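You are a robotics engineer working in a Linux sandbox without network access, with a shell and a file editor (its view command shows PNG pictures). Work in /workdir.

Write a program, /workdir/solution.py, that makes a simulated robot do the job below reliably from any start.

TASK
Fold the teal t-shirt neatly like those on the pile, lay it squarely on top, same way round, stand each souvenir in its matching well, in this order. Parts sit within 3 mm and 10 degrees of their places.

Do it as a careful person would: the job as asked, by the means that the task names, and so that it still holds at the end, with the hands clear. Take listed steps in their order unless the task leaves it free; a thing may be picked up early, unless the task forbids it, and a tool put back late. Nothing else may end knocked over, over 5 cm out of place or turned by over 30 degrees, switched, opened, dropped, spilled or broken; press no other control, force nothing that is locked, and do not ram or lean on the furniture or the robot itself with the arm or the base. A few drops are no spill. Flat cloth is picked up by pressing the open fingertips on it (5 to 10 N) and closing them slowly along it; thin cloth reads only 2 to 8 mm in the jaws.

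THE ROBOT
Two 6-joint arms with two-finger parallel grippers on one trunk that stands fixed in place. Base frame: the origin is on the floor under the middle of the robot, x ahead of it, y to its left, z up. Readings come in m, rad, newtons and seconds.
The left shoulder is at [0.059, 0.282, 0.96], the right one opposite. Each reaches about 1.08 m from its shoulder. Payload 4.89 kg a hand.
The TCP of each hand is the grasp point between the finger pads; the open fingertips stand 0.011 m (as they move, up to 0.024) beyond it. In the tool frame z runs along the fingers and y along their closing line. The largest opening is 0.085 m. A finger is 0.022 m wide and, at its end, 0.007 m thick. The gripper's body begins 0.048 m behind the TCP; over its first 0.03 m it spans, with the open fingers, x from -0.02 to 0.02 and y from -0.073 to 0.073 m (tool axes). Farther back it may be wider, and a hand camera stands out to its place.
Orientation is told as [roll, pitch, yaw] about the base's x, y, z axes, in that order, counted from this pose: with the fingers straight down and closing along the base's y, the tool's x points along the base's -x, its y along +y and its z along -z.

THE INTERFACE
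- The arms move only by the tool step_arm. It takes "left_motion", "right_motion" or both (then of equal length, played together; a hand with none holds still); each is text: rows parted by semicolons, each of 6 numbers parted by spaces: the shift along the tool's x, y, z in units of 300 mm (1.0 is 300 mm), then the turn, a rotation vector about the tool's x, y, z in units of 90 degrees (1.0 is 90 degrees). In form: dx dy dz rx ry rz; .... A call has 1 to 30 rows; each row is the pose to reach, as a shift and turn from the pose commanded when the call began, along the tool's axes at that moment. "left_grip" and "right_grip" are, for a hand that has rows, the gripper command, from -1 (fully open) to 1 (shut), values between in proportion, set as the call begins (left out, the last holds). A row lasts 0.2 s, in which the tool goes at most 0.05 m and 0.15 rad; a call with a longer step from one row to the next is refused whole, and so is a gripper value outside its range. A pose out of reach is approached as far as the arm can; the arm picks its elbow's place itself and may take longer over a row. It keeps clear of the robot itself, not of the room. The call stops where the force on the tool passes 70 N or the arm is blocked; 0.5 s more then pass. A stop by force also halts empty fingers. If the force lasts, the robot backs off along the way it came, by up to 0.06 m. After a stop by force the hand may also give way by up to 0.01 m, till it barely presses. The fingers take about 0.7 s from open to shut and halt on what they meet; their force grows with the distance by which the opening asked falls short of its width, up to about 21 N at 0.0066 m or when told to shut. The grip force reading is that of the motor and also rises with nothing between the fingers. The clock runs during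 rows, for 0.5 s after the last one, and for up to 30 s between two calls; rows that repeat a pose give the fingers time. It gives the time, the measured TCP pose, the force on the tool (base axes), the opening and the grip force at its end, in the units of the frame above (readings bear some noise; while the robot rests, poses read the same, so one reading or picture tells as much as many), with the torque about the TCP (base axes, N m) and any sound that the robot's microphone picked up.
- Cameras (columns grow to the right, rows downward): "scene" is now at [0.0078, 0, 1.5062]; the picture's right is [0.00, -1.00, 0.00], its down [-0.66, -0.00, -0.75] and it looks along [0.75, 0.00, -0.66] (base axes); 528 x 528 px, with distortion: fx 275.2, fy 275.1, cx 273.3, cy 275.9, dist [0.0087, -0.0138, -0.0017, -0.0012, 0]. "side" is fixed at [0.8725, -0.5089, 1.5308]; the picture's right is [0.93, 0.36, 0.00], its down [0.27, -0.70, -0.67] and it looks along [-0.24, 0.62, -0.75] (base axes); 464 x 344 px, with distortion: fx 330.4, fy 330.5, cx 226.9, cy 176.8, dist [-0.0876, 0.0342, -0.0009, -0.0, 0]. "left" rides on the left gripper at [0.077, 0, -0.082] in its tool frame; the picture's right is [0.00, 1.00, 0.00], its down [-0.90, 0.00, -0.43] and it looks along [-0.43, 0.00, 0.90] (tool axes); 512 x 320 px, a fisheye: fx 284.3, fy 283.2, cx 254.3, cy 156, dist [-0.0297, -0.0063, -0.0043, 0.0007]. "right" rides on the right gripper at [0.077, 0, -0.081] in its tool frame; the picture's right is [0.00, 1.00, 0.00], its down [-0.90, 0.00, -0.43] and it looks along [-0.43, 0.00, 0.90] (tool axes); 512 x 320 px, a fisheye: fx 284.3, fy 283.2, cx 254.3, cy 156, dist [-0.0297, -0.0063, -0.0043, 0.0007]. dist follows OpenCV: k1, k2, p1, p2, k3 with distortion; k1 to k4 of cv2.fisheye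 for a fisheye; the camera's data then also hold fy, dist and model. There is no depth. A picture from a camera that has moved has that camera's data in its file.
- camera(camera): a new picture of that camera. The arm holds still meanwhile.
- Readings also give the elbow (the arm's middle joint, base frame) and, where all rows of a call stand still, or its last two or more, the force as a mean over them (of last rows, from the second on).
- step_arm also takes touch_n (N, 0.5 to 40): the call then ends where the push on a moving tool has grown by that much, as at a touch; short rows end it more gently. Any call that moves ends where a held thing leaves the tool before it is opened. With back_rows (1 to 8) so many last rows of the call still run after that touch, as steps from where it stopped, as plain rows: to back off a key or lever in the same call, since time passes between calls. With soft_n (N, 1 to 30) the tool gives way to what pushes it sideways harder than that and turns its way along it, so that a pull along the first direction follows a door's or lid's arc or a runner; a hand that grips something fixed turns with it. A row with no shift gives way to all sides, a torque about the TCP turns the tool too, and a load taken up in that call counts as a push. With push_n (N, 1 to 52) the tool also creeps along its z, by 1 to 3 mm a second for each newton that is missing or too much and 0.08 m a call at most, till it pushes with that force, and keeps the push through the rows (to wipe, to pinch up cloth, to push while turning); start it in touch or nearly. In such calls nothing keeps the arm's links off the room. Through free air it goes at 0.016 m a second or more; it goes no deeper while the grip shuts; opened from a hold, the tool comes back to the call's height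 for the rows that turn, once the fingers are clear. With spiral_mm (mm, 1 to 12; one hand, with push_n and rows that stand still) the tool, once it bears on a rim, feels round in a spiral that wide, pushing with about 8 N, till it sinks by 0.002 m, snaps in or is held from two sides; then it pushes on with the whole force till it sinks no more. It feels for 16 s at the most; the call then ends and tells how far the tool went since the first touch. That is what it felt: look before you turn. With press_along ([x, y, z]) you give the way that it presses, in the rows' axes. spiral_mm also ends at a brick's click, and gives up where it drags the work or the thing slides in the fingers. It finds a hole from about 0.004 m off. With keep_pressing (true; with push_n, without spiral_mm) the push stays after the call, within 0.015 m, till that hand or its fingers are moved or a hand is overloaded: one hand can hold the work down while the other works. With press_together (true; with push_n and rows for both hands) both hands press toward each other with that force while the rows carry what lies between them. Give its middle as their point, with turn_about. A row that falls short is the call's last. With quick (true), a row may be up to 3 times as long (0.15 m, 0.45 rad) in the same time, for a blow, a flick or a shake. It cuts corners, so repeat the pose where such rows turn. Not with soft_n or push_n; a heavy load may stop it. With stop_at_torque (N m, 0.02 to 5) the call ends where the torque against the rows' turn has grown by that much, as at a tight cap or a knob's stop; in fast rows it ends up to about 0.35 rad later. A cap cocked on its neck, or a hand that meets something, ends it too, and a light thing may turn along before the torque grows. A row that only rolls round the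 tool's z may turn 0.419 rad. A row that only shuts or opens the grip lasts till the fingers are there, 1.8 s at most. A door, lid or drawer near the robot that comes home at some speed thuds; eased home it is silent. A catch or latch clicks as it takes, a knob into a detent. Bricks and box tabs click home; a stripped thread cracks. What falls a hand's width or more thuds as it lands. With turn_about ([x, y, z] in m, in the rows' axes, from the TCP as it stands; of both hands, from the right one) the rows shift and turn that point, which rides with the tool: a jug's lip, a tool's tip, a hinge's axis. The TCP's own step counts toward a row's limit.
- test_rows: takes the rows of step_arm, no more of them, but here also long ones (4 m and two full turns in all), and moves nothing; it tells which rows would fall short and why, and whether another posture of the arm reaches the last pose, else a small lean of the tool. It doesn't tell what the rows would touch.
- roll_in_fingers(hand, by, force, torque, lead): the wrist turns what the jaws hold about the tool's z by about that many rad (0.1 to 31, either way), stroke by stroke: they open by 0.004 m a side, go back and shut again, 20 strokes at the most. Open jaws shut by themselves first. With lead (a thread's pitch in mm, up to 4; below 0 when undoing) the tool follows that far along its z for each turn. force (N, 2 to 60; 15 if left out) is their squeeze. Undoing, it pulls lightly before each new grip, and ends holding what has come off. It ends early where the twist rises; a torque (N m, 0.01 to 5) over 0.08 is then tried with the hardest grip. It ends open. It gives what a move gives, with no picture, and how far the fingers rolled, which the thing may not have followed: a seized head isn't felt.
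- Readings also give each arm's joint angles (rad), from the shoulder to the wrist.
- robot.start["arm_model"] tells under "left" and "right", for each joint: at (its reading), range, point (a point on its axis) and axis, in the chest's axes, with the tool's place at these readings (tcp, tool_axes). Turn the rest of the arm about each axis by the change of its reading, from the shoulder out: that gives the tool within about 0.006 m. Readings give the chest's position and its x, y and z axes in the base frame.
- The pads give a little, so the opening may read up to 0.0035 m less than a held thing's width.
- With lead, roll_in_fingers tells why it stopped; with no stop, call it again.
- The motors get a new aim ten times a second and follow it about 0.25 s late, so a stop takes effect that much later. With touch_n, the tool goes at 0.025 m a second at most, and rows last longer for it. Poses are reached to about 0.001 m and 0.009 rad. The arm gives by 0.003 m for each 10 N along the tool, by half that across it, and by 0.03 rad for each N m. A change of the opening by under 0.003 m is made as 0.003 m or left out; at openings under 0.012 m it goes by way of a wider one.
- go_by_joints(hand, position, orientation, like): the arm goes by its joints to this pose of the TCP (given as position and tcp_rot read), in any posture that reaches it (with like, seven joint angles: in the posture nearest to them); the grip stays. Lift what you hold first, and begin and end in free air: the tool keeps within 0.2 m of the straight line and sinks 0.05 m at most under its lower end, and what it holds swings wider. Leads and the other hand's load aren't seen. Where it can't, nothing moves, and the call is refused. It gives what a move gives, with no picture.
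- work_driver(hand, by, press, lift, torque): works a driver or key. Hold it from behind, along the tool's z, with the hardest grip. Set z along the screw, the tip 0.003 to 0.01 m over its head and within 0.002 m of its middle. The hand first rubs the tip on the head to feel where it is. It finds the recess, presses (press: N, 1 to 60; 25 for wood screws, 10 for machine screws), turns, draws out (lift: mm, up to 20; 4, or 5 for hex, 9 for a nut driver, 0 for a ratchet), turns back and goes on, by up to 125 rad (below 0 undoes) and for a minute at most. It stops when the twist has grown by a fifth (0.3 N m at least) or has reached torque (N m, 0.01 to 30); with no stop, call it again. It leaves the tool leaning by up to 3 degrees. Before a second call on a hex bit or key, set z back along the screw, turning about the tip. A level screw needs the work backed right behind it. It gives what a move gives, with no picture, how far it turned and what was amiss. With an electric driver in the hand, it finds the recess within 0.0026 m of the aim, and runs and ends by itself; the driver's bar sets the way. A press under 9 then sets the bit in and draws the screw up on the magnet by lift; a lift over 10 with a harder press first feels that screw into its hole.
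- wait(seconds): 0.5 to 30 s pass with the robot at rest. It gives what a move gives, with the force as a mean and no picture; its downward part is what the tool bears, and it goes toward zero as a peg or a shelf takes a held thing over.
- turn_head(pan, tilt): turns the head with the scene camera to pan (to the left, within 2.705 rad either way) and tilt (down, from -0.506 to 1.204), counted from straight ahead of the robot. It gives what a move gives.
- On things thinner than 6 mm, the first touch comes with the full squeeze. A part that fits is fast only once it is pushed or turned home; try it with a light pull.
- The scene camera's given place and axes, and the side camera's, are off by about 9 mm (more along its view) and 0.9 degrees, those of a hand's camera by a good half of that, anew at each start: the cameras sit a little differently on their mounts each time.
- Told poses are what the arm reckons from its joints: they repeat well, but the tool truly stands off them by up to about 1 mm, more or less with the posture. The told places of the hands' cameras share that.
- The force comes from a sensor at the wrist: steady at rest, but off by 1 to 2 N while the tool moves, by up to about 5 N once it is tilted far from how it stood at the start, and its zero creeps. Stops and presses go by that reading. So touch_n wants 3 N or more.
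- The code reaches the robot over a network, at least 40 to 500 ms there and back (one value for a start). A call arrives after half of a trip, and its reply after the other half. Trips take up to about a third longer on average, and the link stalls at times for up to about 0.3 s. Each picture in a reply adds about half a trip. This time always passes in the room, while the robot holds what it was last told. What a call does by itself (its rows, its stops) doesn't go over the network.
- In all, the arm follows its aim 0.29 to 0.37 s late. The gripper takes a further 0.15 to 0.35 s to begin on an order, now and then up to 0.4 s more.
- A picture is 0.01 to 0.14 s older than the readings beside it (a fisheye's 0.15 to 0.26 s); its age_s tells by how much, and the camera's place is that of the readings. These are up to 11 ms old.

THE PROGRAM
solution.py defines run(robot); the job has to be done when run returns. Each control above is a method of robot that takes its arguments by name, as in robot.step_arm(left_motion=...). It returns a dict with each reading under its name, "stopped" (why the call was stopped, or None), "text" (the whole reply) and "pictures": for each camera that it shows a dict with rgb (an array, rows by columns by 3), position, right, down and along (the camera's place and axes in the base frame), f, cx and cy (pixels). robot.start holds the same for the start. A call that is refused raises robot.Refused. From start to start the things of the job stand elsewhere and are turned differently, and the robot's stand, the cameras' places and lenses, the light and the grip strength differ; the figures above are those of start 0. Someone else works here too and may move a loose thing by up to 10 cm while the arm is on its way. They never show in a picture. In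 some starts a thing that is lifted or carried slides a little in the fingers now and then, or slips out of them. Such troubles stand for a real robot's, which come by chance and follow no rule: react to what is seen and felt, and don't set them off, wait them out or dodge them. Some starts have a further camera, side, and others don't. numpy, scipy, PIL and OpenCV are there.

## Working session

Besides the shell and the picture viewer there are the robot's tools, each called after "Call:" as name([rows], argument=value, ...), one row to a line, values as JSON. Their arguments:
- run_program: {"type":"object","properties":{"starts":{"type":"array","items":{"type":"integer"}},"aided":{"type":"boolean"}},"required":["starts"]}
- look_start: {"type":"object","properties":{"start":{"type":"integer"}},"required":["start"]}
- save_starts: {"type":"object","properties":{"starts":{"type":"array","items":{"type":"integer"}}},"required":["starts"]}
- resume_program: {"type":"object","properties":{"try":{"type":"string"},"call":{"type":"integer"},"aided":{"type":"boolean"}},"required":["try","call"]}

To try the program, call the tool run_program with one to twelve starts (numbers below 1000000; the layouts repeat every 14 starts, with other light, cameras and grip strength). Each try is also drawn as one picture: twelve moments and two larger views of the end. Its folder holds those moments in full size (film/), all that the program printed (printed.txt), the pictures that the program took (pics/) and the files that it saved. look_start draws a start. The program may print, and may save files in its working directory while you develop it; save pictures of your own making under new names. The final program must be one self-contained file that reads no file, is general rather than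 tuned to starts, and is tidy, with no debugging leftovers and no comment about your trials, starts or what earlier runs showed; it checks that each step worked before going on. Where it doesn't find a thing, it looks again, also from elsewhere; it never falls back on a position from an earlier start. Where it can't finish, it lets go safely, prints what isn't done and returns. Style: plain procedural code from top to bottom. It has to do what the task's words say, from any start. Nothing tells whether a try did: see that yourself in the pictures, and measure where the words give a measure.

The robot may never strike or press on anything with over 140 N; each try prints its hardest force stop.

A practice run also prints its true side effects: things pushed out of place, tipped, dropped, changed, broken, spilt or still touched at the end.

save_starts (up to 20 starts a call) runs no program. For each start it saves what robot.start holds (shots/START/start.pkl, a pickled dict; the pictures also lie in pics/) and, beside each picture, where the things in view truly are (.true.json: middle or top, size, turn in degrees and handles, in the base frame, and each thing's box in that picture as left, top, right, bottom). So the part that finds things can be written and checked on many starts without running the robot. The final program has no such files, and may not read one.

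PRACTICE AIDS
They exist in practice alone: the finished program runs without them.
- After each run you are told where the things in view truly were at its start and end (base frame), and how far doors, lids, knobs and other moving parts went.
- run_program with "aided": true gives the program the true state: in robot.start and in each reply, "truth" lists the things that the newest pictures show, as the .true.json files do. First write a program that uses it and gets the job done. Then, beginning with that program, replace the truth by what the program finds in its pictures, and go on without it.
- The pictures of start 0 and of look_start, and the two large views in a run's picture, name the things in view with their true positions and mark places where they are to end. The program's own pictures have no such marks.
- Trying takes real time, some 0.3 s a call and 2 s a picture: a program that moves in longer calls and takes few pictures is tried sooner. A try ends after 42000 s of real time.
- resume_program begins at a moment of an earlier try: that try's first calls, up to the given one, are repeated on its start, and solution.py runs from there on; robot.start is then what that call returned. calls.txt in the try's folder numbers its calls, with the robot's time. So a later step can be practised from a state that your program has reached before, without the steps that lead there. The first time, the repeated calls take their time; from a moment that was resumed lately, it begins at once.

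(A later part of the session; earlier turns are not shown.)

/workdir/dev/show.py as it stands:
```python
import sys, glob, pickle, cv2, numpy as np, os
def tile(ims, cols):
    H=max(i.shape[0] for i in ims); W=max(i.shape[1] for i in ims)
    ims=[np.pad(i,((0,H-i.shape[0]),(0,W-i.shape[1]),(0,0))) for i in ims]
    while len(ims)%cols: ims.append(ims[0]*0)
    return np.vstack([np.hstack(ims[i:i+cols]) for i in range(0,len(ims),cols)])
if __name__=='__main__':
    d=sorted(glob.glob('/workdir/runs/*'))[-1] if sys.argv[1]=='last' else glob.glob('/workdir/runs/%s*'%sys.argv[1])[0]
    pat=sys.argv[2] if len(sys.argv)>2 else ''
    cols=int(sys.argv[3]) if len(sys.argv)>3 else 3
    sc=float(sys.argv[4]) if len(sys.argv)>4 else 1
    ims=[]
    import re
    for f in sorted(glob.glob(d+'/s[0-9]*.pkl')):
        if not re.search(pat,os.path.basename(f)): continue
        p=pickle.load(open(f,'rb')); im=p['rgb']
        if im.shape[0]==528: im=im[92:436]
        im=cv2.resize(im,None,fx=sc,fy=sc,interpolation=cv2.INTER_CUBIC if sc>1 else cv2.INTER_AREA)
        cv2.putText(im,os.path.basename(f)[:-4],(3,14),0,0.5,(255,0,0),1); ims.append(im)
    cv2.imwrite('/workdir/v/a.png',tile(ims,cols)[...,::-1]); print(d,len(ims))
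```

```bash
cd /workdir; ls dev; ls runs 2>/dev/null | tail -30; cat dev/load.py; cat dev/judge.py
```

```text
build.sh
checks.py
clear0.py
cloth0.py
convert.py
drift.py
exp1.py
exp2.py
exp3.py
fake.py
fake2.py
final.sh
first.py
fold0.py
judge.py
judge_end.py
lib.py
links.py
load.py
looks.py
main_air.py
main_cloth.py
main_drop.py
main_full.py
main_pile.py
main_rigid.py
main_rigid2.py
main_souv.py
main_souv2.py
main_var.py
mk.sh
multi.py
neck.py
neck2.py
onpile.py
pinhole.py
ready.py
replay.py
seats.py
show.py
sideview.py
t1.py
t10.py
t11.py
t12.py
t13.py
t14.py
t15.py
t16.py
t17.py
t18.py
t19.py
t2.py
t20.py
t21.py
t22.py
t23.py
t24.py
t25.py
t26.py
t27.py
t28.py
t29.py
t3.py
t30.py
t31.py
t32.py
t33.py
t34.py
t35.py
t36.py
t37.py
t38.py
t39.py
t4.py
t40.py
t41.py
t42.py
t43.py
t5.py
t50.py
t51.py
t52.py
t53.py
t54.py
t55.py
t56.py
t57.py
t58.py
t59.py
t6.py
t60.py
t61.py
t7.py
t8.py
t9.py
top.py
touch.py
vases.pkl
vases.py
zoom.py
030_start72
030_start73
030_start74
030_start75
030_start76
030_start77
031_start122
031_start123
031_start124
031_start125
031_start126
031_start127
031_start128
031_start129
031_start130
031_start131
031_start132
031_start133
032_start78
032_start79
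032_start80
032_start81
032_start82
032_start83
032_start84
032_start85
032_start86
032_start87
032_start88
032_start89
"""exec the src sections into one namespace for offline tests"""
import glob, pickle, os, sys, json, re, time
sys.path.insert(0, '/workdir/dev')
from show import tile
for f in sorted(glob.glob('/workdir/src/[a-y]_*.py')): exec(compile(open(f).read(), f, 'exec'))
exec(open('/workdir/dev/pinhole.py').read())
def log(*a): pass
def reset(): state.update(mount={}, table_colour={}, seated=[], due=[], heap=[])
def tool_of(st, h):
    r, p, y = st[h + '_tcp_rot']; return np.array(st[h + '_position']), down(y, -p, r)
def pic(f):
    p = pickle.load(open(f, 'rb')); cam = f[:-4].split('_')[-1]
    q = prepared(cam, dict(p), tool_of(p['state'], cam) if cam in HANDS else None); q['cam'] = cam; q['file'] = f
    q['T'] = {t['name'].split()[-1] if 'folded' not in t['name'] else 'pile': t for t in (p.get('truth') or [])[::-1]}
    return q
def files(run, pat): return [f for f in sorted(glob.glob('/workdir/runs/%s/s[0-9]*.pkl' % run)) if re.search(pat, os.path.basename(f))]
def save(ims, cols): cv2.imwrite('/workdir/v/a.png', tile(ims, cols)[..., ::-1])
np.set_printoptions(precision=4, suppress=True, linewidth=170)
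reset()
def fused(ps, box, step=0.002, z=TABLE + 0.003):
    """colour top view from the best picture per place; x up, y left"""
    best = out = None
    for p in ps:
        ch = [top_view(p, p['rgb'][..., c], box, step, z) for c in range(3)]; places = ch[0][1]
        im = np.stack([c[0] for c in ch], -1)
        w = top_view(p, ~own_fingers(p) * 1.0, box, step, z)[0] ** 4 / np.linalg.norm(places - p['position'], axis=-1)
        if best is None: best, out = w, im
        else: out = np.where((w > best)[..., None], im, out); best = np.maximum(best, w)
    return np.ascontiguousarray(np.clip(out[::-1, ::-1] * 1.15, 0, 255).astype(np.uint8))
def px(p, box, step=0.002): return int((box[3] - p[1]) / step), int((box[1] - p[0]) / step)
def looks(run, pat):
    """pairs of pictures taken by look_at_cloth"""
    fs = files(run, pat + '_(left|right)'); out = []
    for a, b in zip(fs, fs[1:]):
        if a.endswith('left.pkl') and b.endswith('right.pkl') and int(os.path.basename(b)[1:4]) == int(os.path.basename(a)[1:4]) + 1:
            if pickle.load(open(a, 'rb'))['state']['left_position'][2] > 1.0: out.append((a, b))
    return out
def load_look(pair):
    reset(); ps = []
    for f in pair:
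        state['mount'] = pickle.load(open(f, 'rb'))['mount']; ps.append(pic(f))
    return ps
def drawn(ps, box, step=0.002, label=''):
    im = fused(ps, box, step); T = ps[-1]['T'].get('t-shirt') or ps[0]['T'].get('t-shirt')
    if T and 'own_corners' in T:
        for i, c in enumerate(T['own_corners'] + [T['neck']]): cv2.putText(im, '0123n'[i], tuple(np.array(px(c, box, step)) + (-4, 4)), 0, 0.4, (255, 0, 255), 1)
    cv2.putText(im, label or ps[0]['file'].split('start')[-1][:-9], (3, 12), 0, 0.42, (255, 0, 0), 1)
    return im
"""judge.py RUNS: top views on the pile (pile's frame from the last picture before the lay) and extents"""
exec(open('/workdir/dev/load.py').read())
ims=[]
def log(*a):
    if a[0] in('square?','neat?'): print('  ',*[np.round(x,3) if not isinstance(x,str) else x for x in a],end='')
for r in sys.argv[1].split(','):
  for d in sorted(glob.glob('/workdir/runs/'+r),key=lambda d:(d.split('_start')[0],int(d.split('start')[-1]))):
    run=os.path.basename(d); fs=files(run,'[0-9]_result_right'); print(run,end=' ')
    if not fs: print('no result'); continue
    pts=cloth_points(load_look(looks(run,'half')[-1]),z=TABLE+0.012); is_neat(pts)
    state.update(top=PILE_TOP,border=pts[:,1].min()-0.01); state.pop('home',None)
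    w,_=find_pile(load_look(files(run,'fetch_right')[-1:])[0])
    p=load_look([fs[0]])[0]; step=0.001
    q=(cloth_points([p],square_round(w,0.22),PILE_TOP+0.015)-level(w,0))@spin(UP*w[2])
    print('  x %.3f %.3f y %.3f %.3f'%(q[:,0].min(),q[:,0].max(),q[:,1].min(),q[:,1].max()),end=''); print('',lies_squarely(p,w),w.round(2))
    a,b=np.mgrid[0.19:-0.19:-step,0.17:-0.17:-step]
    uv=project(p,placed(np.stack([a,b,0*a],-1),w,0.794)).astype(np.float32)
    im=np.clip(cv2.remap(p['rgb'],uv[...,0],uv[...,1],cv2.INTER_CUBIC)*1.25,0,255).astype(np.uint8)
    P=lambda x,y:(int((0.17-y)/step),int((0.19-x)/step))
    cv2.rectangle(im,P(0.122,0.1075),P(-0.122,-0.1075),(255,255,255),1); cv2.rectangle(im,P(0.137,0.1225),P(-0.137,-0.1225),(255,0,0),1)
    cv2.putText(im,run,(3,12),0,0.45,(255,0,0),1); ims.append(im)
save(ims,4)
```

```bash
cd /workdir; python3 dev/convert.py '032_*' && python3 dev/judge.py '032_*'
```

```text
032_start78 ready6 clear14 rope14 spread2 hem2 rope64
032_start79 ready5 clear10 rope7 spread2 hem2 sides6 half2 fetch3 result1 return2 seat-21
032_start80 ready5 clear13 rope7 spread2 hem2 sides6 half2 fetch2 result1 return2 seat-17
032_start81 ready6 clear38
032_start82 ready6 clear12 rope7 spread2 hem2 sides6 half2 fetch2 result1 return2 seat-17
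032_start83 ready5 clear12 rope7 spread2 hem2 sides6 half2 fetch2 result1 return4 seat-17
032_start84 ready5 clear10 rope7 spread2 hem2 sides6 half2 fetch3 result1 return2 seat-17
032_start85 ready5 clear14 rope7 spread2 hem2 sides6 half2 fetch2 result1 return3 seat-17
032_start86 ready5 clear12 rope7 spread2 hem2 sides6 half2 fetch3 result1 return2 seat-17
032_start87 ready5 clear15 rope7 spread2 hem2 sides6 half2 fetch2 result1 return2 seat-29
032_start88 ready6 clear12 rope7 spread2 hem2 sides6 half2 fetch2 result1 return2 seat-17
032_start89 ready5 clear14 rope7 spread2 hem2 sides6 half2 fetch3 result1 return2 seat-24
032_start78 no result
032_start79    neat? 0.205 0.217 0.224 0.894  x -0.122 0.117 y -0.117 0.120   square? [-0.     0.013] -0.052 0.005 761 True [ 0.74 -0.31  0.59]
032_start80    neat? 0.2 0.221 0.213 0.895  x -0.121 0.116 y -0.105 0.115   square? [-0.001  0.008] -0.052 0.01 746 True [ 0.8  -0.27  0.27]
032_start81 no result
032_start82    neat? 0.195 0.224 0.213 0.903  x -0.123 0.118 y -0.113 0.114   square? [0.001 0.006] -0.049 -0.005 770 True [ 0.71 -0.25  0.15]
032_start83    neat? 0.185 0.229 0.219 0.877  x -0.123 0.125 y -0.120 0.135   square? [0.003 0.027] -0.046 -0.003 772 False [ 0.8  -0.3   0.52]
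032_start84    neat? 0.194 0.23 0.22 0.872  x -0.134 0.127 y -0.112 0.115   square? [0.012 0.008] -0.035 -0.003 785 True [ 0.84 -0.25  0.3 ]
032_start85    neat? 0.228 0.219 0.243 0.834  x -0.119 0.125 y -0.114 0.145   square? [0.003 0.038] -0.049 0.011 740 False [ 0.78 -0.32  0.42]
032_start86    neat? 0.192 0.224 0.206 0.9  x -0.121 0.121 y -0.110 0.110   square? [-0.001  0.003] -0.052 0.011 744 True [ 0.71 -0.3   0.42]
032_start87    neat? 0.198 0.221 0.215 0.897  x -0.117 0.126 y -0.121 0.109   square? [0.004 0.014] -0.048 -0.006 786 True [ 0.71 -0.28  0.3 ]
032_start88    neat? 0.194 0.226 0.204 0.925  x -0.124 0.122 y -0.113 0.124   square? [0.002 0.016] -0.046 0.002 766 False [ 0.79 -0.29  0.38]
032_start89    neat? 0.189 0.228 0.209 0.894  x -0.120 0.117 y -0.109 0.107   square? [-0.002  0.001] -0.04 -0.003 776 True [ 0.75 -0.28  0.39]
```

```bash
cd /workdir; cat src/a_base.py src/b_vision.py
```

```text
"""Fold the teal t-shirt, lay it on the pile and stand the souvenirs in their wells.

The middle of the table is cleared first. The shirt is opened out by its corners, laid face down
and folded with both hands. The pile is slid within reach of both hands for the packet, then pile
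and stand go back where they were and the souvenirs are set into their wells.
"""
from itertools import product

import cv2
import numpy as np
from scipy.ndimage import binary_fill_holes
from scipy.spatial.transform import Rotation

HANDS = ('left', 'right')
OTHER = {'left': 'right', 'right': 'left'}
SIDE = {'left': 1, 'right': -1}
AHEAD, LEFT, UP = np.eye(3)
FINGERS_DOWN = np.diag([-1.0, 1.0, -1.0])
WIDE = 0.085
TABLE = 0.74

# What is known so far: the last readings, the commanded poses and where the things are.
state = {}


class Setback(Exception):
    """A step did not work out."""


# ---------------------------------------------------------------- geometry

def vec(*values):
    return np.array(values, float)


def unit(v):
    return np.asarray(v, float) / max(np.linalg.norm(v), 1e-12)


def dist(a, b):
    """Distance as seen from above."""
    return float(np.hypot(a[0] - b[0], a[1] - b[1]))


def level(p, z):
    """The place p at the height z."""
    return vec(p[0], p[1], z)


def heading(angle):
    """The level direction at this angle to the left of straight ahead."""
    return vec(np.cos(angle), np.sin(angle), 0)


def bearing(v):
    """The angle of a direction as seen from above."""
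    return float(np.arctan2(v[1], v[0]))


def wrap(angle, period=2 * np.pi):
    return (angle + period / 2) % period - period / 2


def spin(rotvec):
    """The matrix of a rotation vector."""
    return Rotation.from_rotvec(np.asarray(rotvec, float)).as_matrix()


def angle_between(a, b):
    return Rotation.from_matrix(a.T @ b).magnitude()


def down(yaw=0.0, tilt=0.0, roll=0.0):
    """Tool axes with the fingers down, tilted toward the heading `yaw` and closing across it."""
    return Rotation.from_euler('xyz', [roll, -tilt, yaw]).as_matrix() @ FINGERS_DOWN


def blend(a, b, share):
    """The pose (position, axes) part of the way from a to b."""
    turn = Rotation.from_matrix(a[1].T @ b[1]).as_rotvec()
    return a[0] + (b[0] - a[0]) * share, a[1] @ spin(turn * share)


def tip_depth(gap):
    """How far the fingertips stand beyond the TCP."""
    return np.sqrt(0.0572 ** 2 - (gap / 2 - 0.0054) ** 2) - 0.0328


def tips_at(point, axes, gap=0.0):
    """The tool pose that puts the fingertips at a point."""
    return np.asarray(point, float) - axes[:, 2] * tip_depth(gap), axes


# ---------------------------------------------------------------- reach

def arm_base(hand):
    return vec(0.06, 0.42 * SIDE[hand], 0.96)


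def outward(hand, p):
    """The bearing of a place from the arm's base."""
    return bearing(np.asarray(p) - arm_base(hand))


def posture(hand, p, axes):
    """Stretch of the two long links, the three wrist angles and the height of the forearm's end, with the elbow up."""
    s, z = -SIDE[hand], axes[:, 2]
    wrist = np.asarray(p) - 0.242 * z - arm_base(hand)
    plane = bearing(wrist) - np.arcsin(np.clip(s * 0.134 / np.hypot(wrist[0], wrist[1]), -1, 1))
    u, v = heading(plane), heading(plane + np.pi / 2)
    link = unit(np.cross(z, v))
    x, y = (wrist - 0.1 * link) @ u, wrist[2] - 0.1 * link[2]
    stretch = np.hypot(x, y)
    elbow = np.arccos(np.clip((stretch ** 2 - 0.425 ** 2 - 0.392 ** 2) / (2 * 0.425 * 0.392), -1, 1))
    shoulder = np.arctan2(x, y) - np.arctan2(0.392 * np.sin(elbow), 0.425 + 0.392 * np.cos(elbow))
    pitch = shoulder + elbow + np.arctan2(link[2], link @ u)
    roll = s * np.arctan2(np.cross(link, -axes[:, 0]) @ z, link @ -axes[:, 0])
    return stretch, pitch, np.arccos(np.clip(s * z @ v, -1, 1)), roll, y + arm_base(hand)[2]


def reachable(hand, p, axes, limit=0.806):
    """Whether the arm reaches a pose with its forearm clear of the table."""
    stretch, pitch, bend, roll, forearm = posture(hand, p, axes)
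    joints_allow = -1.05 < pitch < 4.65 and 0.3 < bend < 2.84 and abs(roll) < 2.95
    return 0.2 < stretch < limit and joints_allow and forearm > TABLE + 0.11


def raised(hand, pose, z):
    """The pose lifted toward the height z as far as the arm reaches."""
    for height in np.arange(z, pose[0][2], -0.01):
        if posture(hand, level(pose[0], height), pose[1])[0] < 0.809:
            return level(pose[0], height), pose[1]
    return pose


def least_tilt(hand, tip, yaw, rise=0.04):
    """The least tilt toward the heading `yaw` with which the fingertips reach a place, or None."""
    for tilt in np.arange(0, 0.8, 0.04):
        if reachable(hand, *tips_at(tip + UP * rise, down(yaw, tilt))):
            return tilt
    return None


# ---------------------------------------------------------------- motion

def call(control, **arguments):
    """Use one of the robot's controls and keep the readings."""
    reply = getattr(state['robot'], control)(**arguments)
    if 'left_position' in reply:
        state['reading'] = reply
    return reply


def measured(hand):
    """The pose that the hand reads."""
    roll, pitch, yaw = state['reading'][hand + '_tcp_rot']
    return np.array(state['reading'][hand + '_position']), down(yaw, -pitch, roll)


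def opening(hand):
    return state['reading'][hand + '_grip_width']


def force(hand):
    return np.array(state['reading'][hand + '_force'])


def aim(hand):
    """The pose that the hand was last sent to."""
    return state['aim'][hand]


def play(paths, grips=None, **options):
    """One call of step_arm through the given poses. Tells whether it ran to its end."""
    for hand, path in paths.items():
        origin, axes = aim(hand)
        rows = [np.r_[axes.T @ (p - origin) / 0.3, Rotation.from_matrix(axes.T @ r).as_rotvec() / (np.pi / 2)]
                for p, r in path]
        options[hand + '_motion'] = ';'.join(' '.join('%.5f' % value for value in row) for row in rows)
        if grips and hand in grips:
            options[hand + '_grip'] = float(np.clip(1 - 2 * grips[hand] / WIDE, -1, 1))
    reply = call('step_arm', **options)
    done = not reply['stopped'] and 'out of reach' not in reply['text']
    for hand, path in paths.items():
        kept = done and 'push_n' not in options and np.linalg.norm(measured(hand)[0] - path[-1][0]) < 0.02
        state['aim'][hand] = path[-1] if kept else measured(hand)
    check_reply(reply, paths, done)  #D
    return done


def move(ways, speed=0.2, turn=0.7, grips=None, settle=0, **options):
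    """Move hands together through poses (hand -> pose or list of poses), in m/s and rad/s."""
    ways = {hand: way if isinstance(way, list) else [way] for hand, way in ways.items()}
    paths = {hand: [aim(hand)] for hand in ways}
    for goals in zip(*ways.values()):
        legs = [(paths[hand][-1], goal) for hand, goal in zip(ways, goals)]
        seconds = max(max(np.linalg.norm(b[0] - a[0]) / speed, angle_between(a[1], b[1]) / turn) for a, b in legs)
        rows = int(np.ceil(seconds / 0.2 - 1e-4))
        for hand, (a, b) in zip(ways, legs):
            paths[hand] += [blend(a, b, (k + 1) / rows) for k in range(rows)]
    paths = {hand: (path[1:] or path) + path[-1:] * settle for hand, path in paths.items()}
    if speed > 0.24 or turn > 0.74:
        options['quick'] = True
    for first in range(0, len(next(iter(paths.values()))), 30):
        if not play({hand: path[first:first + 30] for hand, path in paths.items()}, grips, **options):
            return False
        grips = None
    return True


def grip(grips, rows=3):
    """Set the openings (hand -> m) while the arms hold still."""
    return play({hand: [aim(hand)] * rows for hand in grips}, grips)


def travel(goals, height=0.86, grips=None, speed=0.35, settle=0):
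    """Take hands to poses by going up, across and down, never rolling a wrist through its stop."""
    ways = {}
    for hand, goal in goals.items():
        start, end = raised(hand, aim(hand), height), raised(hand, goal, height)
        middle = blend(start, end, 0.5)
        rolls = [posture(hand, *blend(start, end, s))[3] for s in np.linspace(0, 1, 12)]
        if np.abs(np.diff(rolls)).max() > 2.0:
            middle = middle[0], middle[1] @ spin(UP * np.pi)
        ways[hand] = [start, within_reach(hand, middle), end, goal]
    done = move(ways, speed, 1.3, grips, settle)
    if settle:
        # At rest in free air the reading is the commanded pose; this drops what presses and stops have left over.
        for hand in goals: log('drift', hand, (measured(hand)[0] - aim(hand)[0]) * 1000, angle_between(measured(hand)[1], aim(hand)[1])) if np.linalg.norm(measured(hand)[0] - aim(hand)[0]) > 0.0015 else 0  #D
        state['aim'].update({hand: measured(hand) for hand in goals})
    return done


def within_reach(hand, pose):
    """The pose drawn back toward the arm's base until the arm reaches it."""
    p, axes = pose
    while posture(hand, p, axes)[0] > 0.81 and dist(p, arm_base(hand)) > 0.5:
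        p = p - heading(outward(hand, p)) * 0.01
    return p, axes


def rest_pose(hand):
    return vec(0.55, 0.42 * SIDE[hand], 1.03), down()


# ---------------------------------------------------------------- cameras

def photo(hand):
    """A new picture from a hand's camera."""
    picture = dict(call('camera', camera=hand)['pictures'][hand])
    keep(hand, picture)  #D
    if hand not in HANDS: return picture  #D
    return prepared(hand, picture, measured(hand))


def prepared(hand, picture, tool):
    """Correct the camera's place, and add the channels red, blue and light: log colours relative to the table's."""
    picture['axes'] = np.c_[picture['right'], picture['down'], picture['along']]
    picture['tool'] = tool
    if hand in state['mount']:
        picture = remounted(picture, state['mount'][hand])
    logs = np.log(cv2.GaussianBlur(picture['rgb'].astype(np.float32), (0, 0), 0.8) + 6)
    red, blue, light = logs[..., 0] - logs[..., 1], logs[..., 2] - logs[..., 1], logs[..., 1]
    table = (blue < -0.3) & (blue > -0.85) & (red > -0.05) & (red < 0.3) & (light > 4.2)
    if table.sum() > 3000 or hand not in state['table_colour']:
        state['table_colour'][hand] = [np.median(channel[table]) for channel in (red, blue, light)]
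    picture['red'], picture['blue'], picture['light'] = (
        channel - base for channel, base in zip((red, blue, light), state['table_colour'][hand]))
    return picture


def remounted(picture, error):
    """The picture's data with the camera shifted and turned on its hand."""
    tool = picture['tool'][1]
    return dict(picture, position=picture['position'] + tool @ error[:3], axes=spin(tool @ error[3:]) @ picture['axes'])


def fisheye(picture, angle):
    """The factor by which the lens stretches an angle off its axis."""
    return np.polyval([*picture['dist'][::-1], 1], angle * angle)


def project(picture, points):
    """Pixels of points."""
    x, y, z = np.moveaxis((np.asarray(points, float) - picture['position']) @ picture['axes'], -1, 0)
    r = np.maximum(np.hypot(x, y), 1e-9)
    angle = np.minimum(np.arctan2(r, z), 1.5)
    scale = angle * fisheye(picture, angle) / r
    return np.stack([picture['f'] * (x * scale) + picture['cx'], picture['fy'] * (y * scale) + picture['cy']], -1)


def rays(picture, pixels):
    """Directions of view of pixels."""
    pixels = np.asarray(pixels, float).reshape(-1, 2)
    flat = (pixels - [picture['cx'], picture['cy']]) / [picture['f'], picture['fy']]
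    angle = r = np.maximum(np.linalg.norm(flat, axis=1), 1e-9)
    for _ in range(8):
        angle = r / fisheye(picture, angle)
    return np.c_[flat * (np.sin(angle) / r)[:, None], np.cos(angle)] @ picture['axes'].T


def on_level(picture, pixels, z):
    """Where the pixels' rays meet the level plane at the height z."""
    d = rays(picture, pixels)
    return picture['position'] + d * ((z - picture['position'][2]) / np.minimum(d[:, 2], -1e-3))[:, None]


def sample(image, pixels, outside=0.0):
    """Image values at an array of pixel places."""
    flat = pixels.reshape(-1, pixels.shape[-2], 2).astype(np.float32)
    values = cv2.remap(image.astype(np.float32), flat, None, cv2.INTER_LINEAR, borderValue=outside)
    return values.reshape(pixels.shape[:-1])


def square_round(p, half):
    """The box (x0, x1, y0, y1) round a place."""
    return p[0] - half, p[0] + half, p[1] - half, p[1] + half


def blobs(mask, least):
    """The connected patches of a mask, largest first."""
    count, labels, stats, _ = cv2.connectedComponentsWithStats(mask.astype(np.uint8), connectivity=4)
    order = sorted(range(1, count), key=lambda i: -stats[i, 4])
    return [labels == i for i in order if stats[i, 4] >= least]


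def morph(mask, operation, size):
    kernel = cv2.getStructuringElement(cv2.MORPH_ELLIPSE, (size, size))
    return cv2.morphologyEx(mask.astype(np.uint8), operation, kernel) > 0


def at_border(mask):
    return mask[[0, -1]].any() or mask[:, [0, -1]].any()


def pixels_of(mask):
    return np.argwhere(mask)[:, ::-1].astype(float)


def solve(misses, start, guess, spread, tolerance, rounds=4):
    """Robust least squares: parameters near `guess` (by `spread`) that make the misses small."""
    values = np.array(start, float)
    for _ in range(rounds):
        miss = misses(values)
        slopes = np.stack([(misses(values + step) - miss) * 100 for step in np.diag(spread) / 100], axis=1)
        weighted = slopes.T / (1 + (miss / tolerance) ** 2)
        values -= spread * np.linalg.solve(weighted @ slopes + np.eye(len(values)),
                                           weighted @ miss + (values - guess) / spread)
    return values


def normals_of(points, onward):
    """Unit normals in the picture, to the left of the way from `points` to `onward`."""
    along = (onward - points) / np.linalg.norm(onward - points, axis=1)[:, None]
    return along[:, ::-1] * [1, -1]


def edge_fit(image, outline, start, guess, spread, reaches, least):
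    """Move an outline onto the image's edges.

    outline(values) gives pixels on the edges and pixels a little onward, with the light side to the left.
    Returns the values and, for each point of the outline, whether it lies on an edge.
    """
    values = start
    for reach in reaches:
        points, onward = outline(values)
        normals = normals_of(points, onward)
        steps = np.arange(-reach - 1, reach + 1.01, 0.25)
        profile = sample(image, points[:, None] + normals[:, None] * steps[:, None], np.nan)
        slope, steps = np.nan_to_num(profile[:, 8:] - profile[:, :-8]), steps[4:-4]
        weight = np.maximum(slope - 0.6 * slope.max(axis=1, keepdims=True), 0)
        weight *= np.abs(steps - steps[slope.argmax(axis=1), None]) < 2.5
        edges = points + normals * (weight @ steps / np.maximum(weight.sum(axis=1), 1e-9))[:, None]
        seen = slope.max(axis=1) > least

        def misses(trial):
            return ((outline(trial)[0] - edges) * normals).sum(axis=1) * seen

        values = solve(misses, values, guess, spread, 0.4 * reach)
    return values, seen & (np.abs(misses(values)) < 1.2)


def finger_edges(gap):
    """Points on the fingertips' outline as the hand camera sees it, and points a little onward, in tool axes."""
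    tip, x0, x1, points, onward = tip_depth(gap) + 0.0012, 0.0081, -0.0119, [], []
    for s in (-1, 1):
        inner, outer = s * (gap / 2 + 0.0003), s * (gap / 2 + 0.008)
        edges = [((x1, inner, tip - 0.028), (x1, inner, tip - 0.005), 8),
                 ((x1 + 0.003, inner, tip), (x0 - 0.003, inner, tip), 8),
                 ((x0, inner + s * 0.0015, tip), (x0, outer - s * 0.0015, tip), 12),
                 ((x0, outer, tip - 0.002), (x0, outer, tip - 0.008), 4)]
        for a, b, count in edges:
            points.append(np.linspace(a, b, count))
            onward.append(points[-1] + s * unit(np.subtract(b, a)) * 0.001)
    return np.vstack(points), np.vstack(onward)


def mount_error(picture, gap):
    """How the hand camera sits off its told place, from where it sees its own fingertips."""
    p, axes = picture['tool']
    points, onward = (p + local @ axes.T for local in finger_edges(gap))
    image = cv2.GaussianBlur(picture['rgb'][..., 0].astype(np.float32), (0, 0), 0.6)

    def outline(error):
        moved = remounted(picture, error)
        return project(moved, points), project(moved, onward)

    guess, spread = np.zeros(6), vec(0.004, 0.004, 0.004, 0.004, 0.004, 0.004)
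    told, side = outline(guess)[0], 2 * normals_of(*outline(guess))
    shifts = np.mgrid[-40:41, -32:33].reshape(2, -1).T[:, None]
    contrast = np.minimum(sample(image, told + side + shifts) - sample(image, told - side + shifts), 70)
    best = contrast.reshape(len(shifts), 2, -1).sum(axis=2).argmax(axis=0)
    found = told + np.repeat(shifts[best, 0], len(told) // 2, axis=0)
    start = solve(lambda error: (outline(error)[0] - found).ravel() / 4, guess, guess, spread, 50)
    return edge_fit(image, outline, start, guess, spread, (5, 3, 2), 15)
```

```bash
cd /workdir; cat src/f_cloth.py
```

```text
# ---------------------------------------------------------------- seeing and holding cloth

MIDDLE = -0.02
WORK_AREA, HEAP_AREA = (0.46, 1.16, -0.34, 0.4), (0.5, 1.16, -0.4, 0.4)


def cloth_points(pictures, box=WORK_AREA, z=TABLE + 0.003):
    """The places that the shirt covers, each judged by the picture that sees it best."""
    votes = 0
    for picture in pictures:
        bare = (np.abs(picture['red']) < 0.15) & (np.abs(picture['blue']) < 0.25) & (picture['light'] > -1.0)
        view, places = top_view(picture, teal(picture) - 1.0 * bare, box, 0.002, z)
        votes = votes + view / np.linalg.norm(places - picture['position'], axis=-1) ** 6
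    patches = blobs(morph(morph(votes > 0, cv2.MORPH_CLOSE, 3), cv2.MORPH_OPEN, 3), 100)
    return places[binary_fill_holes(patches[0])] * [1, 1, 0] if patches else np.zeros((0, 3))


def find_shirt(x=0.78, y=MIDDLE, box=WORK_AREA, z=TABLE + 0.003):
    """Look with both hands from above a place, or else from beside it. Returns the shirt's places and the pictures."""
    for middle in (y, y + 0.15, y - 0.15):
        travel({hand: within_reach(hand, (vec(x, middle + side * 0.15, 1.07), down(-side * np.pi / 2, -0.08)))
                for hand, side in SIDE.items()}, settle=2)
        pictures = [photo(hand) for hand in HANDS]
        points = cloth_points(pictures, box, z)
        if len(points):
            return points, pictures
    raise Setback('cannot find the shirt')


def corner(points, way):
    """The cloth's farthest tip along a direction, and the direction from there into the cloth."""
    apart = np.linalg.norm(points - points[np.argmax(points @ way)], axis=1)
    tip = points[(apart < 0.015) & (points @ way > (points @ way).max() - 0.002)].mean(axis=0)
    return tip, unit(points[apart < 0.045].mean(axis=0) - tip)


def holds(hand):
    """Whether there is cloth between the shut fingers."""
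    return 0.0008 < opening(hand) < 0.02


def tips(hand):
    """Where the hand's fingertips are when shut."""
    p, axes = aim(hand)
    return p + axes[:, 2] * tip_depth(0)


def pinch_pose(hand, spot, across, gap, least=0.0):
    """The pose with the open fingertips on a spot, closing across a direction as nearly as the arm's reach allows."""
    out = outward(hand, spot)
    for share, tilt in product((1, 0.7, 0.4, 0), np.arange(least, 0.9, 0.04)):
        yaw = out + wrap(bearing(across) - out, np.pi) * share
        tip = level(spot, TABLE + 0.011 * np.sin(tilt)) + heading(yaw) * min(0.03 * tilt, 0.007)
        p, axes = tips_at(tip, down(yaw, tilt), gap)
        if reachable(hand, p, axes) and reachable(hand, p + UP * 0.04, axes):
            return p, axes
    raise Setback('the shirt is out of reach')


def hover(poses, gap):
    """Take the hands to just above their poses, with the fingers open by `gap`."""
    above = {hand: (p + UP * 0.04, axes) for hand, (p, axes) in poses.items()}
    if not travel(above, 0.85, {hand: gap for hand in poses}, settle=2):
        raise Setback('the arms were held up')


def pinch(poses):
    """From just above, press the open fingertips on the cloth, close them and lift. Returns the hands that missed."""
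    free = {hand: force(hand)[2] for hand in poses}
    move({hand: [(p + UP * z, axes) for z in (0.012, 0.004, -0.0007)] for hand, (p, axes) in poses.items()},
         0.15, settle=1)
    for _ in range(4):
        push = {hand: force(hand)[2] - free[hand] for hand in poses}
        log('press', np.array(list(push.values())), np.array([1000 * (aim(h)[0][2] - poses[h][0][2]) for h in push]))  #D
        if all(5 < value < 11 for value in push.values()):
            break
        move({hand: (aim(hand)[0] + UP * (push[hand] - 7.5) * 0.00035, aim(hand)[1]) for hand in poses}, settle=1)
    for rows in (3, 2, 2):
        grip({hand: 0.0 for hand in poses}, rows)
        log('closed', {h: (opening(h), float(force(h)[2]), state['reading'][h + '_gripper_force']) for h in poses})  #D
        if all(opening(hand) < 0.007 for hand in poses):
            break
    move({hand: (aim(hand)[0] + UP * 0.015, aim(hand)[1]) for hand in poses}, 0.1)
    log('lifted', {h: opening(h) for h in poses})  #D
    return [hand for hand in poses if not holds(hand)]


def pinch_at(poses, gap):
    """Pinch the cloth at these poses; a hand that misses tries again."""
    for _ in range(3):
        hover(poses, gap)
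        poses = {hand: poses[hand] for hand in pinch(poses)}
        if not poses:
            return
    raise Setback('cannot pinch the shirt')


def pinch_corners(corners, bite, gap):
    """Pinch tips of the cloth (hand -> tip and inward direction), each after a look from close by."""
    def pose(hand, depth):
        tip, inward = corners[hand]
        return pinch_pose(hand, tip + inward * depth, inward, gap)

    corners, misses = dict(corners), 0
    for _ in range(4):
        hover({hand: pose(hand, bite) for hand in corners}, gap)
        moved = False
        for hand, (tip, inward) in corners.items():
            points = cloth_points([photo(hand)], square_round(tip, 0.07))
            if not len(points):
                raise Setback('the shirt is no longer where it was')
            corners[hand] = corner(points, -inward)[0], inward
            moved |= dist(corners[hand][0], tip) > 0.04
            log('corner', hand, tip, corners[hand][0], inward); true_corner(corners[hand][0])  #D
        if not moved:
            missed = pinch({hand: pose(hand, bite + 0.005 * misses) for hand in corners})
            if not missed:
                return
            corners, misses = {hand: corners[hand] for hand in missed}, misses + 1
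    raise Setback('cannot pinch the shirt')


def tipped(hand, tip, axes):
    """The pose with the shut fingertips at a place, tilted away from the arm's base as far as the reach needs."""
    for _ in range(20):
        if posture(hand, *tips_at(tip, axes))[0] > 0.803:
            axes = spin(heading(outward(hand, tip) - np.pi / 2) * 0.03) @ axes
    return tips_at(tip, axes)


def held_at(hand, tip, yaw, tilt):
    """The pose with the shut fingertips at a place, tilted at least so far and as far as the reach needs."""
    while tilt < 1.3 and posture(hand, *tips_at(tip, down(yaw, tilt)))[0] > 0.803:
        tilt += 0.03
    return tips_at(tip, down(yaw, tilt))


def both(x, height, width, inward, tilt, y=MIDDLE):
    """Poses of both hands abreast, turned toward each other."""
    return {hand: held_at(hand, vec(x, y + SIDE[hand] * width / 2, TABLE + height), -SIDE[hand] * inward, tilt)
            for hand in HANDS}


def haul(steps, speed=0.22, settle=0):
    """Move hands that hold cloth through steps (hand -> pose), and check that they still hold it."""
    done = move({hand: [step[hand] for step in steps] for hand in steps[0]}, speed, 0.7, settle=settle)
    if not all(holds(hand) for hand in steps[0]):
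        raise Setback('the shirt slipped out')
    if not done:
        raise Setback('the arms were held up')


def release(hands, gap=0.04):
    """Open the fingers and lift them off the cloth."""
    grip({hand: gap for hand in hands}, 2)
    move({hand: (aim(hand)[0] + UP * 0.03 - aim(hand)[1][:, 2] * 0.03, aim(hand)[1]) for hand in hands}, 0.15)


def draw_taut(x, height, least, most, inward, tilt):
    """Hold the shirt up and draw the hands apart till it pulls. Returns a width with a little slack."""
    haul([both(x, height, least, inward, tilt)], settle=2)
    log('before taut', least, force('left'), force('right'))  #D
    move(both(x, height, most, inward, tilt), 0.025, touch_n=3)
    log('taut', dist(tips('left'), tips('right')), force('left'), force('right'), opening('left'), opening('right'))  #D
    return dist(tips('left'), tips('right')) - 0.012


def lay_away(length, end, width, inward):
    """Lay the shirt, hanging so long, on the table while the hands move away to x = end."""
    start = end - length - 0.03
    haul([both(start, length + 0.04, width, inward, 0.6)], settle=3)
    haul([both(start + length * share, length * (1 - share) + 0.03, width, inward, 0.6 - 0.3 * share)
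          for share in (0, 0.5, 0.8, 1)] + [both(end, 0.014, width, inward, 0.3)], 0.2)


# ---------------------------------------------------------------- opening the shirt out

def pick_up(side):
    """Pinch with the right hand the shirt's outermost tip on this side, or else another one that it reaches."""
    points, _ = find_shirt(y=-0.1, box=HEAP_AREA)
    for way in side * np.radians([90, 135, 180, -135, -90]):
        tip, inward = corner(points, heading(way))
        if dist(tip, arm_base('right')) < 1.0 and tip[0] > state['near'] + 0.02:
            make_way('right')
            pinch_corners({'right': (tip, inward)}, 0.02, 0.045)
            return
    raise Setback('the shirt is out of reach')


def string_out(side):
    """Hang the shirt up by its tip on this side and lay it from right to left like a rope. Returns its two ends."""
    pick_up(side)
    lift = held_at('right', level(tips('right'), TABLE + 0.25), 0.6, 0.5)
    haul([{'right': lift}, {'right': held_at('right', vec(0.78, -0.29, TABLE + 0.62), 0.6, 0.9)}], 0.24, settle=4)
    rope = [(vec(0.78, -0.29, 0.57), 0.9), (vec(0.81, -0.03, 0.3), 0.7),
            (vec(0.83, 0.22, 0.04), 0.4), (vec(0.83, 0.25, 0.014), 0.4)]
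    haul([{'right': held_at('right', tip + UP * TABLE, 0.7, tilt)} for tip, tilt in rope], 0.24)
    release(['right'])
    travel({'right': (vec(0.78, MIDDLE - 0.15, 1.07), down(1.2))})
    points, _ = find_shirt()
    return {'left': corner(points, LEFT), 'right': corner(points, heading(-1.15))}


def near_corners(points):
    """The cloth's left and right corners on the robot's side."""
    return {hand: corner(points, unit(LEFT * SIDE[hand] - AHEAD)) for hand in HANDS}


def shows_hem(points):
    """Whether the cloth ends toward the robot in a straight edge between two square corners, as wide as the hem."""
    left, right = (tip for tip, _ in near_corners(points).values())
    across, half = unit(left - right), dist(left, right) / 2
    aside, inward = np.abs((points - (left + right) / 2) @ across), (points - left) @ np.cross(across, UP)
    band = inward < 0.13
    inside = band & (inward > -0.02) & (aside < half + 0.035)
    filled, stray = (inside & (aside < half)).sum() * 0.002 ** 2 / (0.26 * half), (band & ~inside).sum() * 0.002 ** 2
    log('hem?', 2 * half, filled, stray * 1e4)  #D
    return 0.14 < half < 0.185 and filled > 0.9 and stray < 0.0009


def shows_print(pictures, corners):
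    """Whether the shirt, spread out with its hem at these corners, lies face up."""
    left, right = (tip for tip, _ in corners.values())
    across = unit(left - right)
    aside, inward = np.mgrid[-0.08:0.08:0.002, 0.19:0.33:0.002][..., None]
    places = level((left + right) / 2, TABLE + 0.004) + aside * across + inward * np.cross(across, UP)
    for picture in pictures:
        pixels = project(picture, places)
        red = sample(picture['rgb'][..., 0], pixels)
        if np.mean((red > 2.2 * np.median(red) + 20) & (sample(picture['blue'], pixels) > 0.2)) > 0.006:
            return True
    return False


def spread_out():
    """Lay the shirt out by two tips, again and again, till it lies face up with its hem toward the robot.

    Returns the corners of the hem.
    """
    corners = string_out(SIDE['left'])
    for turn in range(5):
        apart = dist(corners['left'][0], corners['right'][0])
        log('tips', apart)  #D
        pinch_corners(corners, 0.009, 0.034)
        width = draw_taut(0.78, 0.39, min(apart, 0.53) - 0.03, 0.58, 1.0, 0.5)
        if width < 0.42:
            break
        DEV['tag'] = 'spread'  #D
        lay_away(0.35, state['near'] + 0.41, width, 0.6)
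        release(HANDS)
        points, pictures = find_shirt()
        corners = near_corners(points)
        if not shows_hem(points):
            # The next tips are the two outermost ones or, in turn, a near corner and the tip across from it.
            nearer = max(HANDS, key=lambda hand: (corners[hand][0] - LEFT * MIDDLE) @ (LEFT * SIDE[hand] - AHEAD))
            corners.update({hand: corner(points, LEFT * SIDE[hand])
                            for hand in HANDS if hand != nearer or turn % 2 == 0})
        elif shows_print(pictures, corners):
            return corners
        else:
            # Strung out by its other sleeve, it comes to lie the other way up.
            corners = string_out(SIDE['right'])
    raise Setback('the shirt stays tangled')


def take_hem(corners):
    """Hold the shirt up by the corners of its hem. Returns how far apart the hands are."""
    apart = dist(corners['left'][0], corners['right'][0])
    DEV['tag'] = 'hem'  #D
    pinch_corners(corners, 0.005, 0.03)
    haul([both(0.76, 0.25, apart - 0.035, 0.7, 0.4)])
    return draw_taut(0.7, 0.53, apart - 0.035, 0.36, 0.7, 0.7)


def put_down():
    """Lower whatever the hands hold onto the middle of the table, clear of the pile, and let go."""
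    hands = [hand for hand in HANDS if holds(hand)]
    width = min(dist(tips('left'), tips('right')), 0.26) * (len(hands) == 2)
    steps = [both(0.8, height, width, 0.6, 0.6, MIDDLE + 0.09 * ('home' in state)) for height in (0.42, 0.05)]
    if len(hands) == 1:
        make_way(*hands)
    if hands:
        lift = {hand: held_at(hand, level(tips(hand), TABLE + 0.42), -SIDE[hand] * 0.6, 0.6) for hand in hands}
        move({hand: [step[hand] for step in [lift] + steps] for hand in hands})
        state['top'] = PILE_TOP
    release(HANDS)
```

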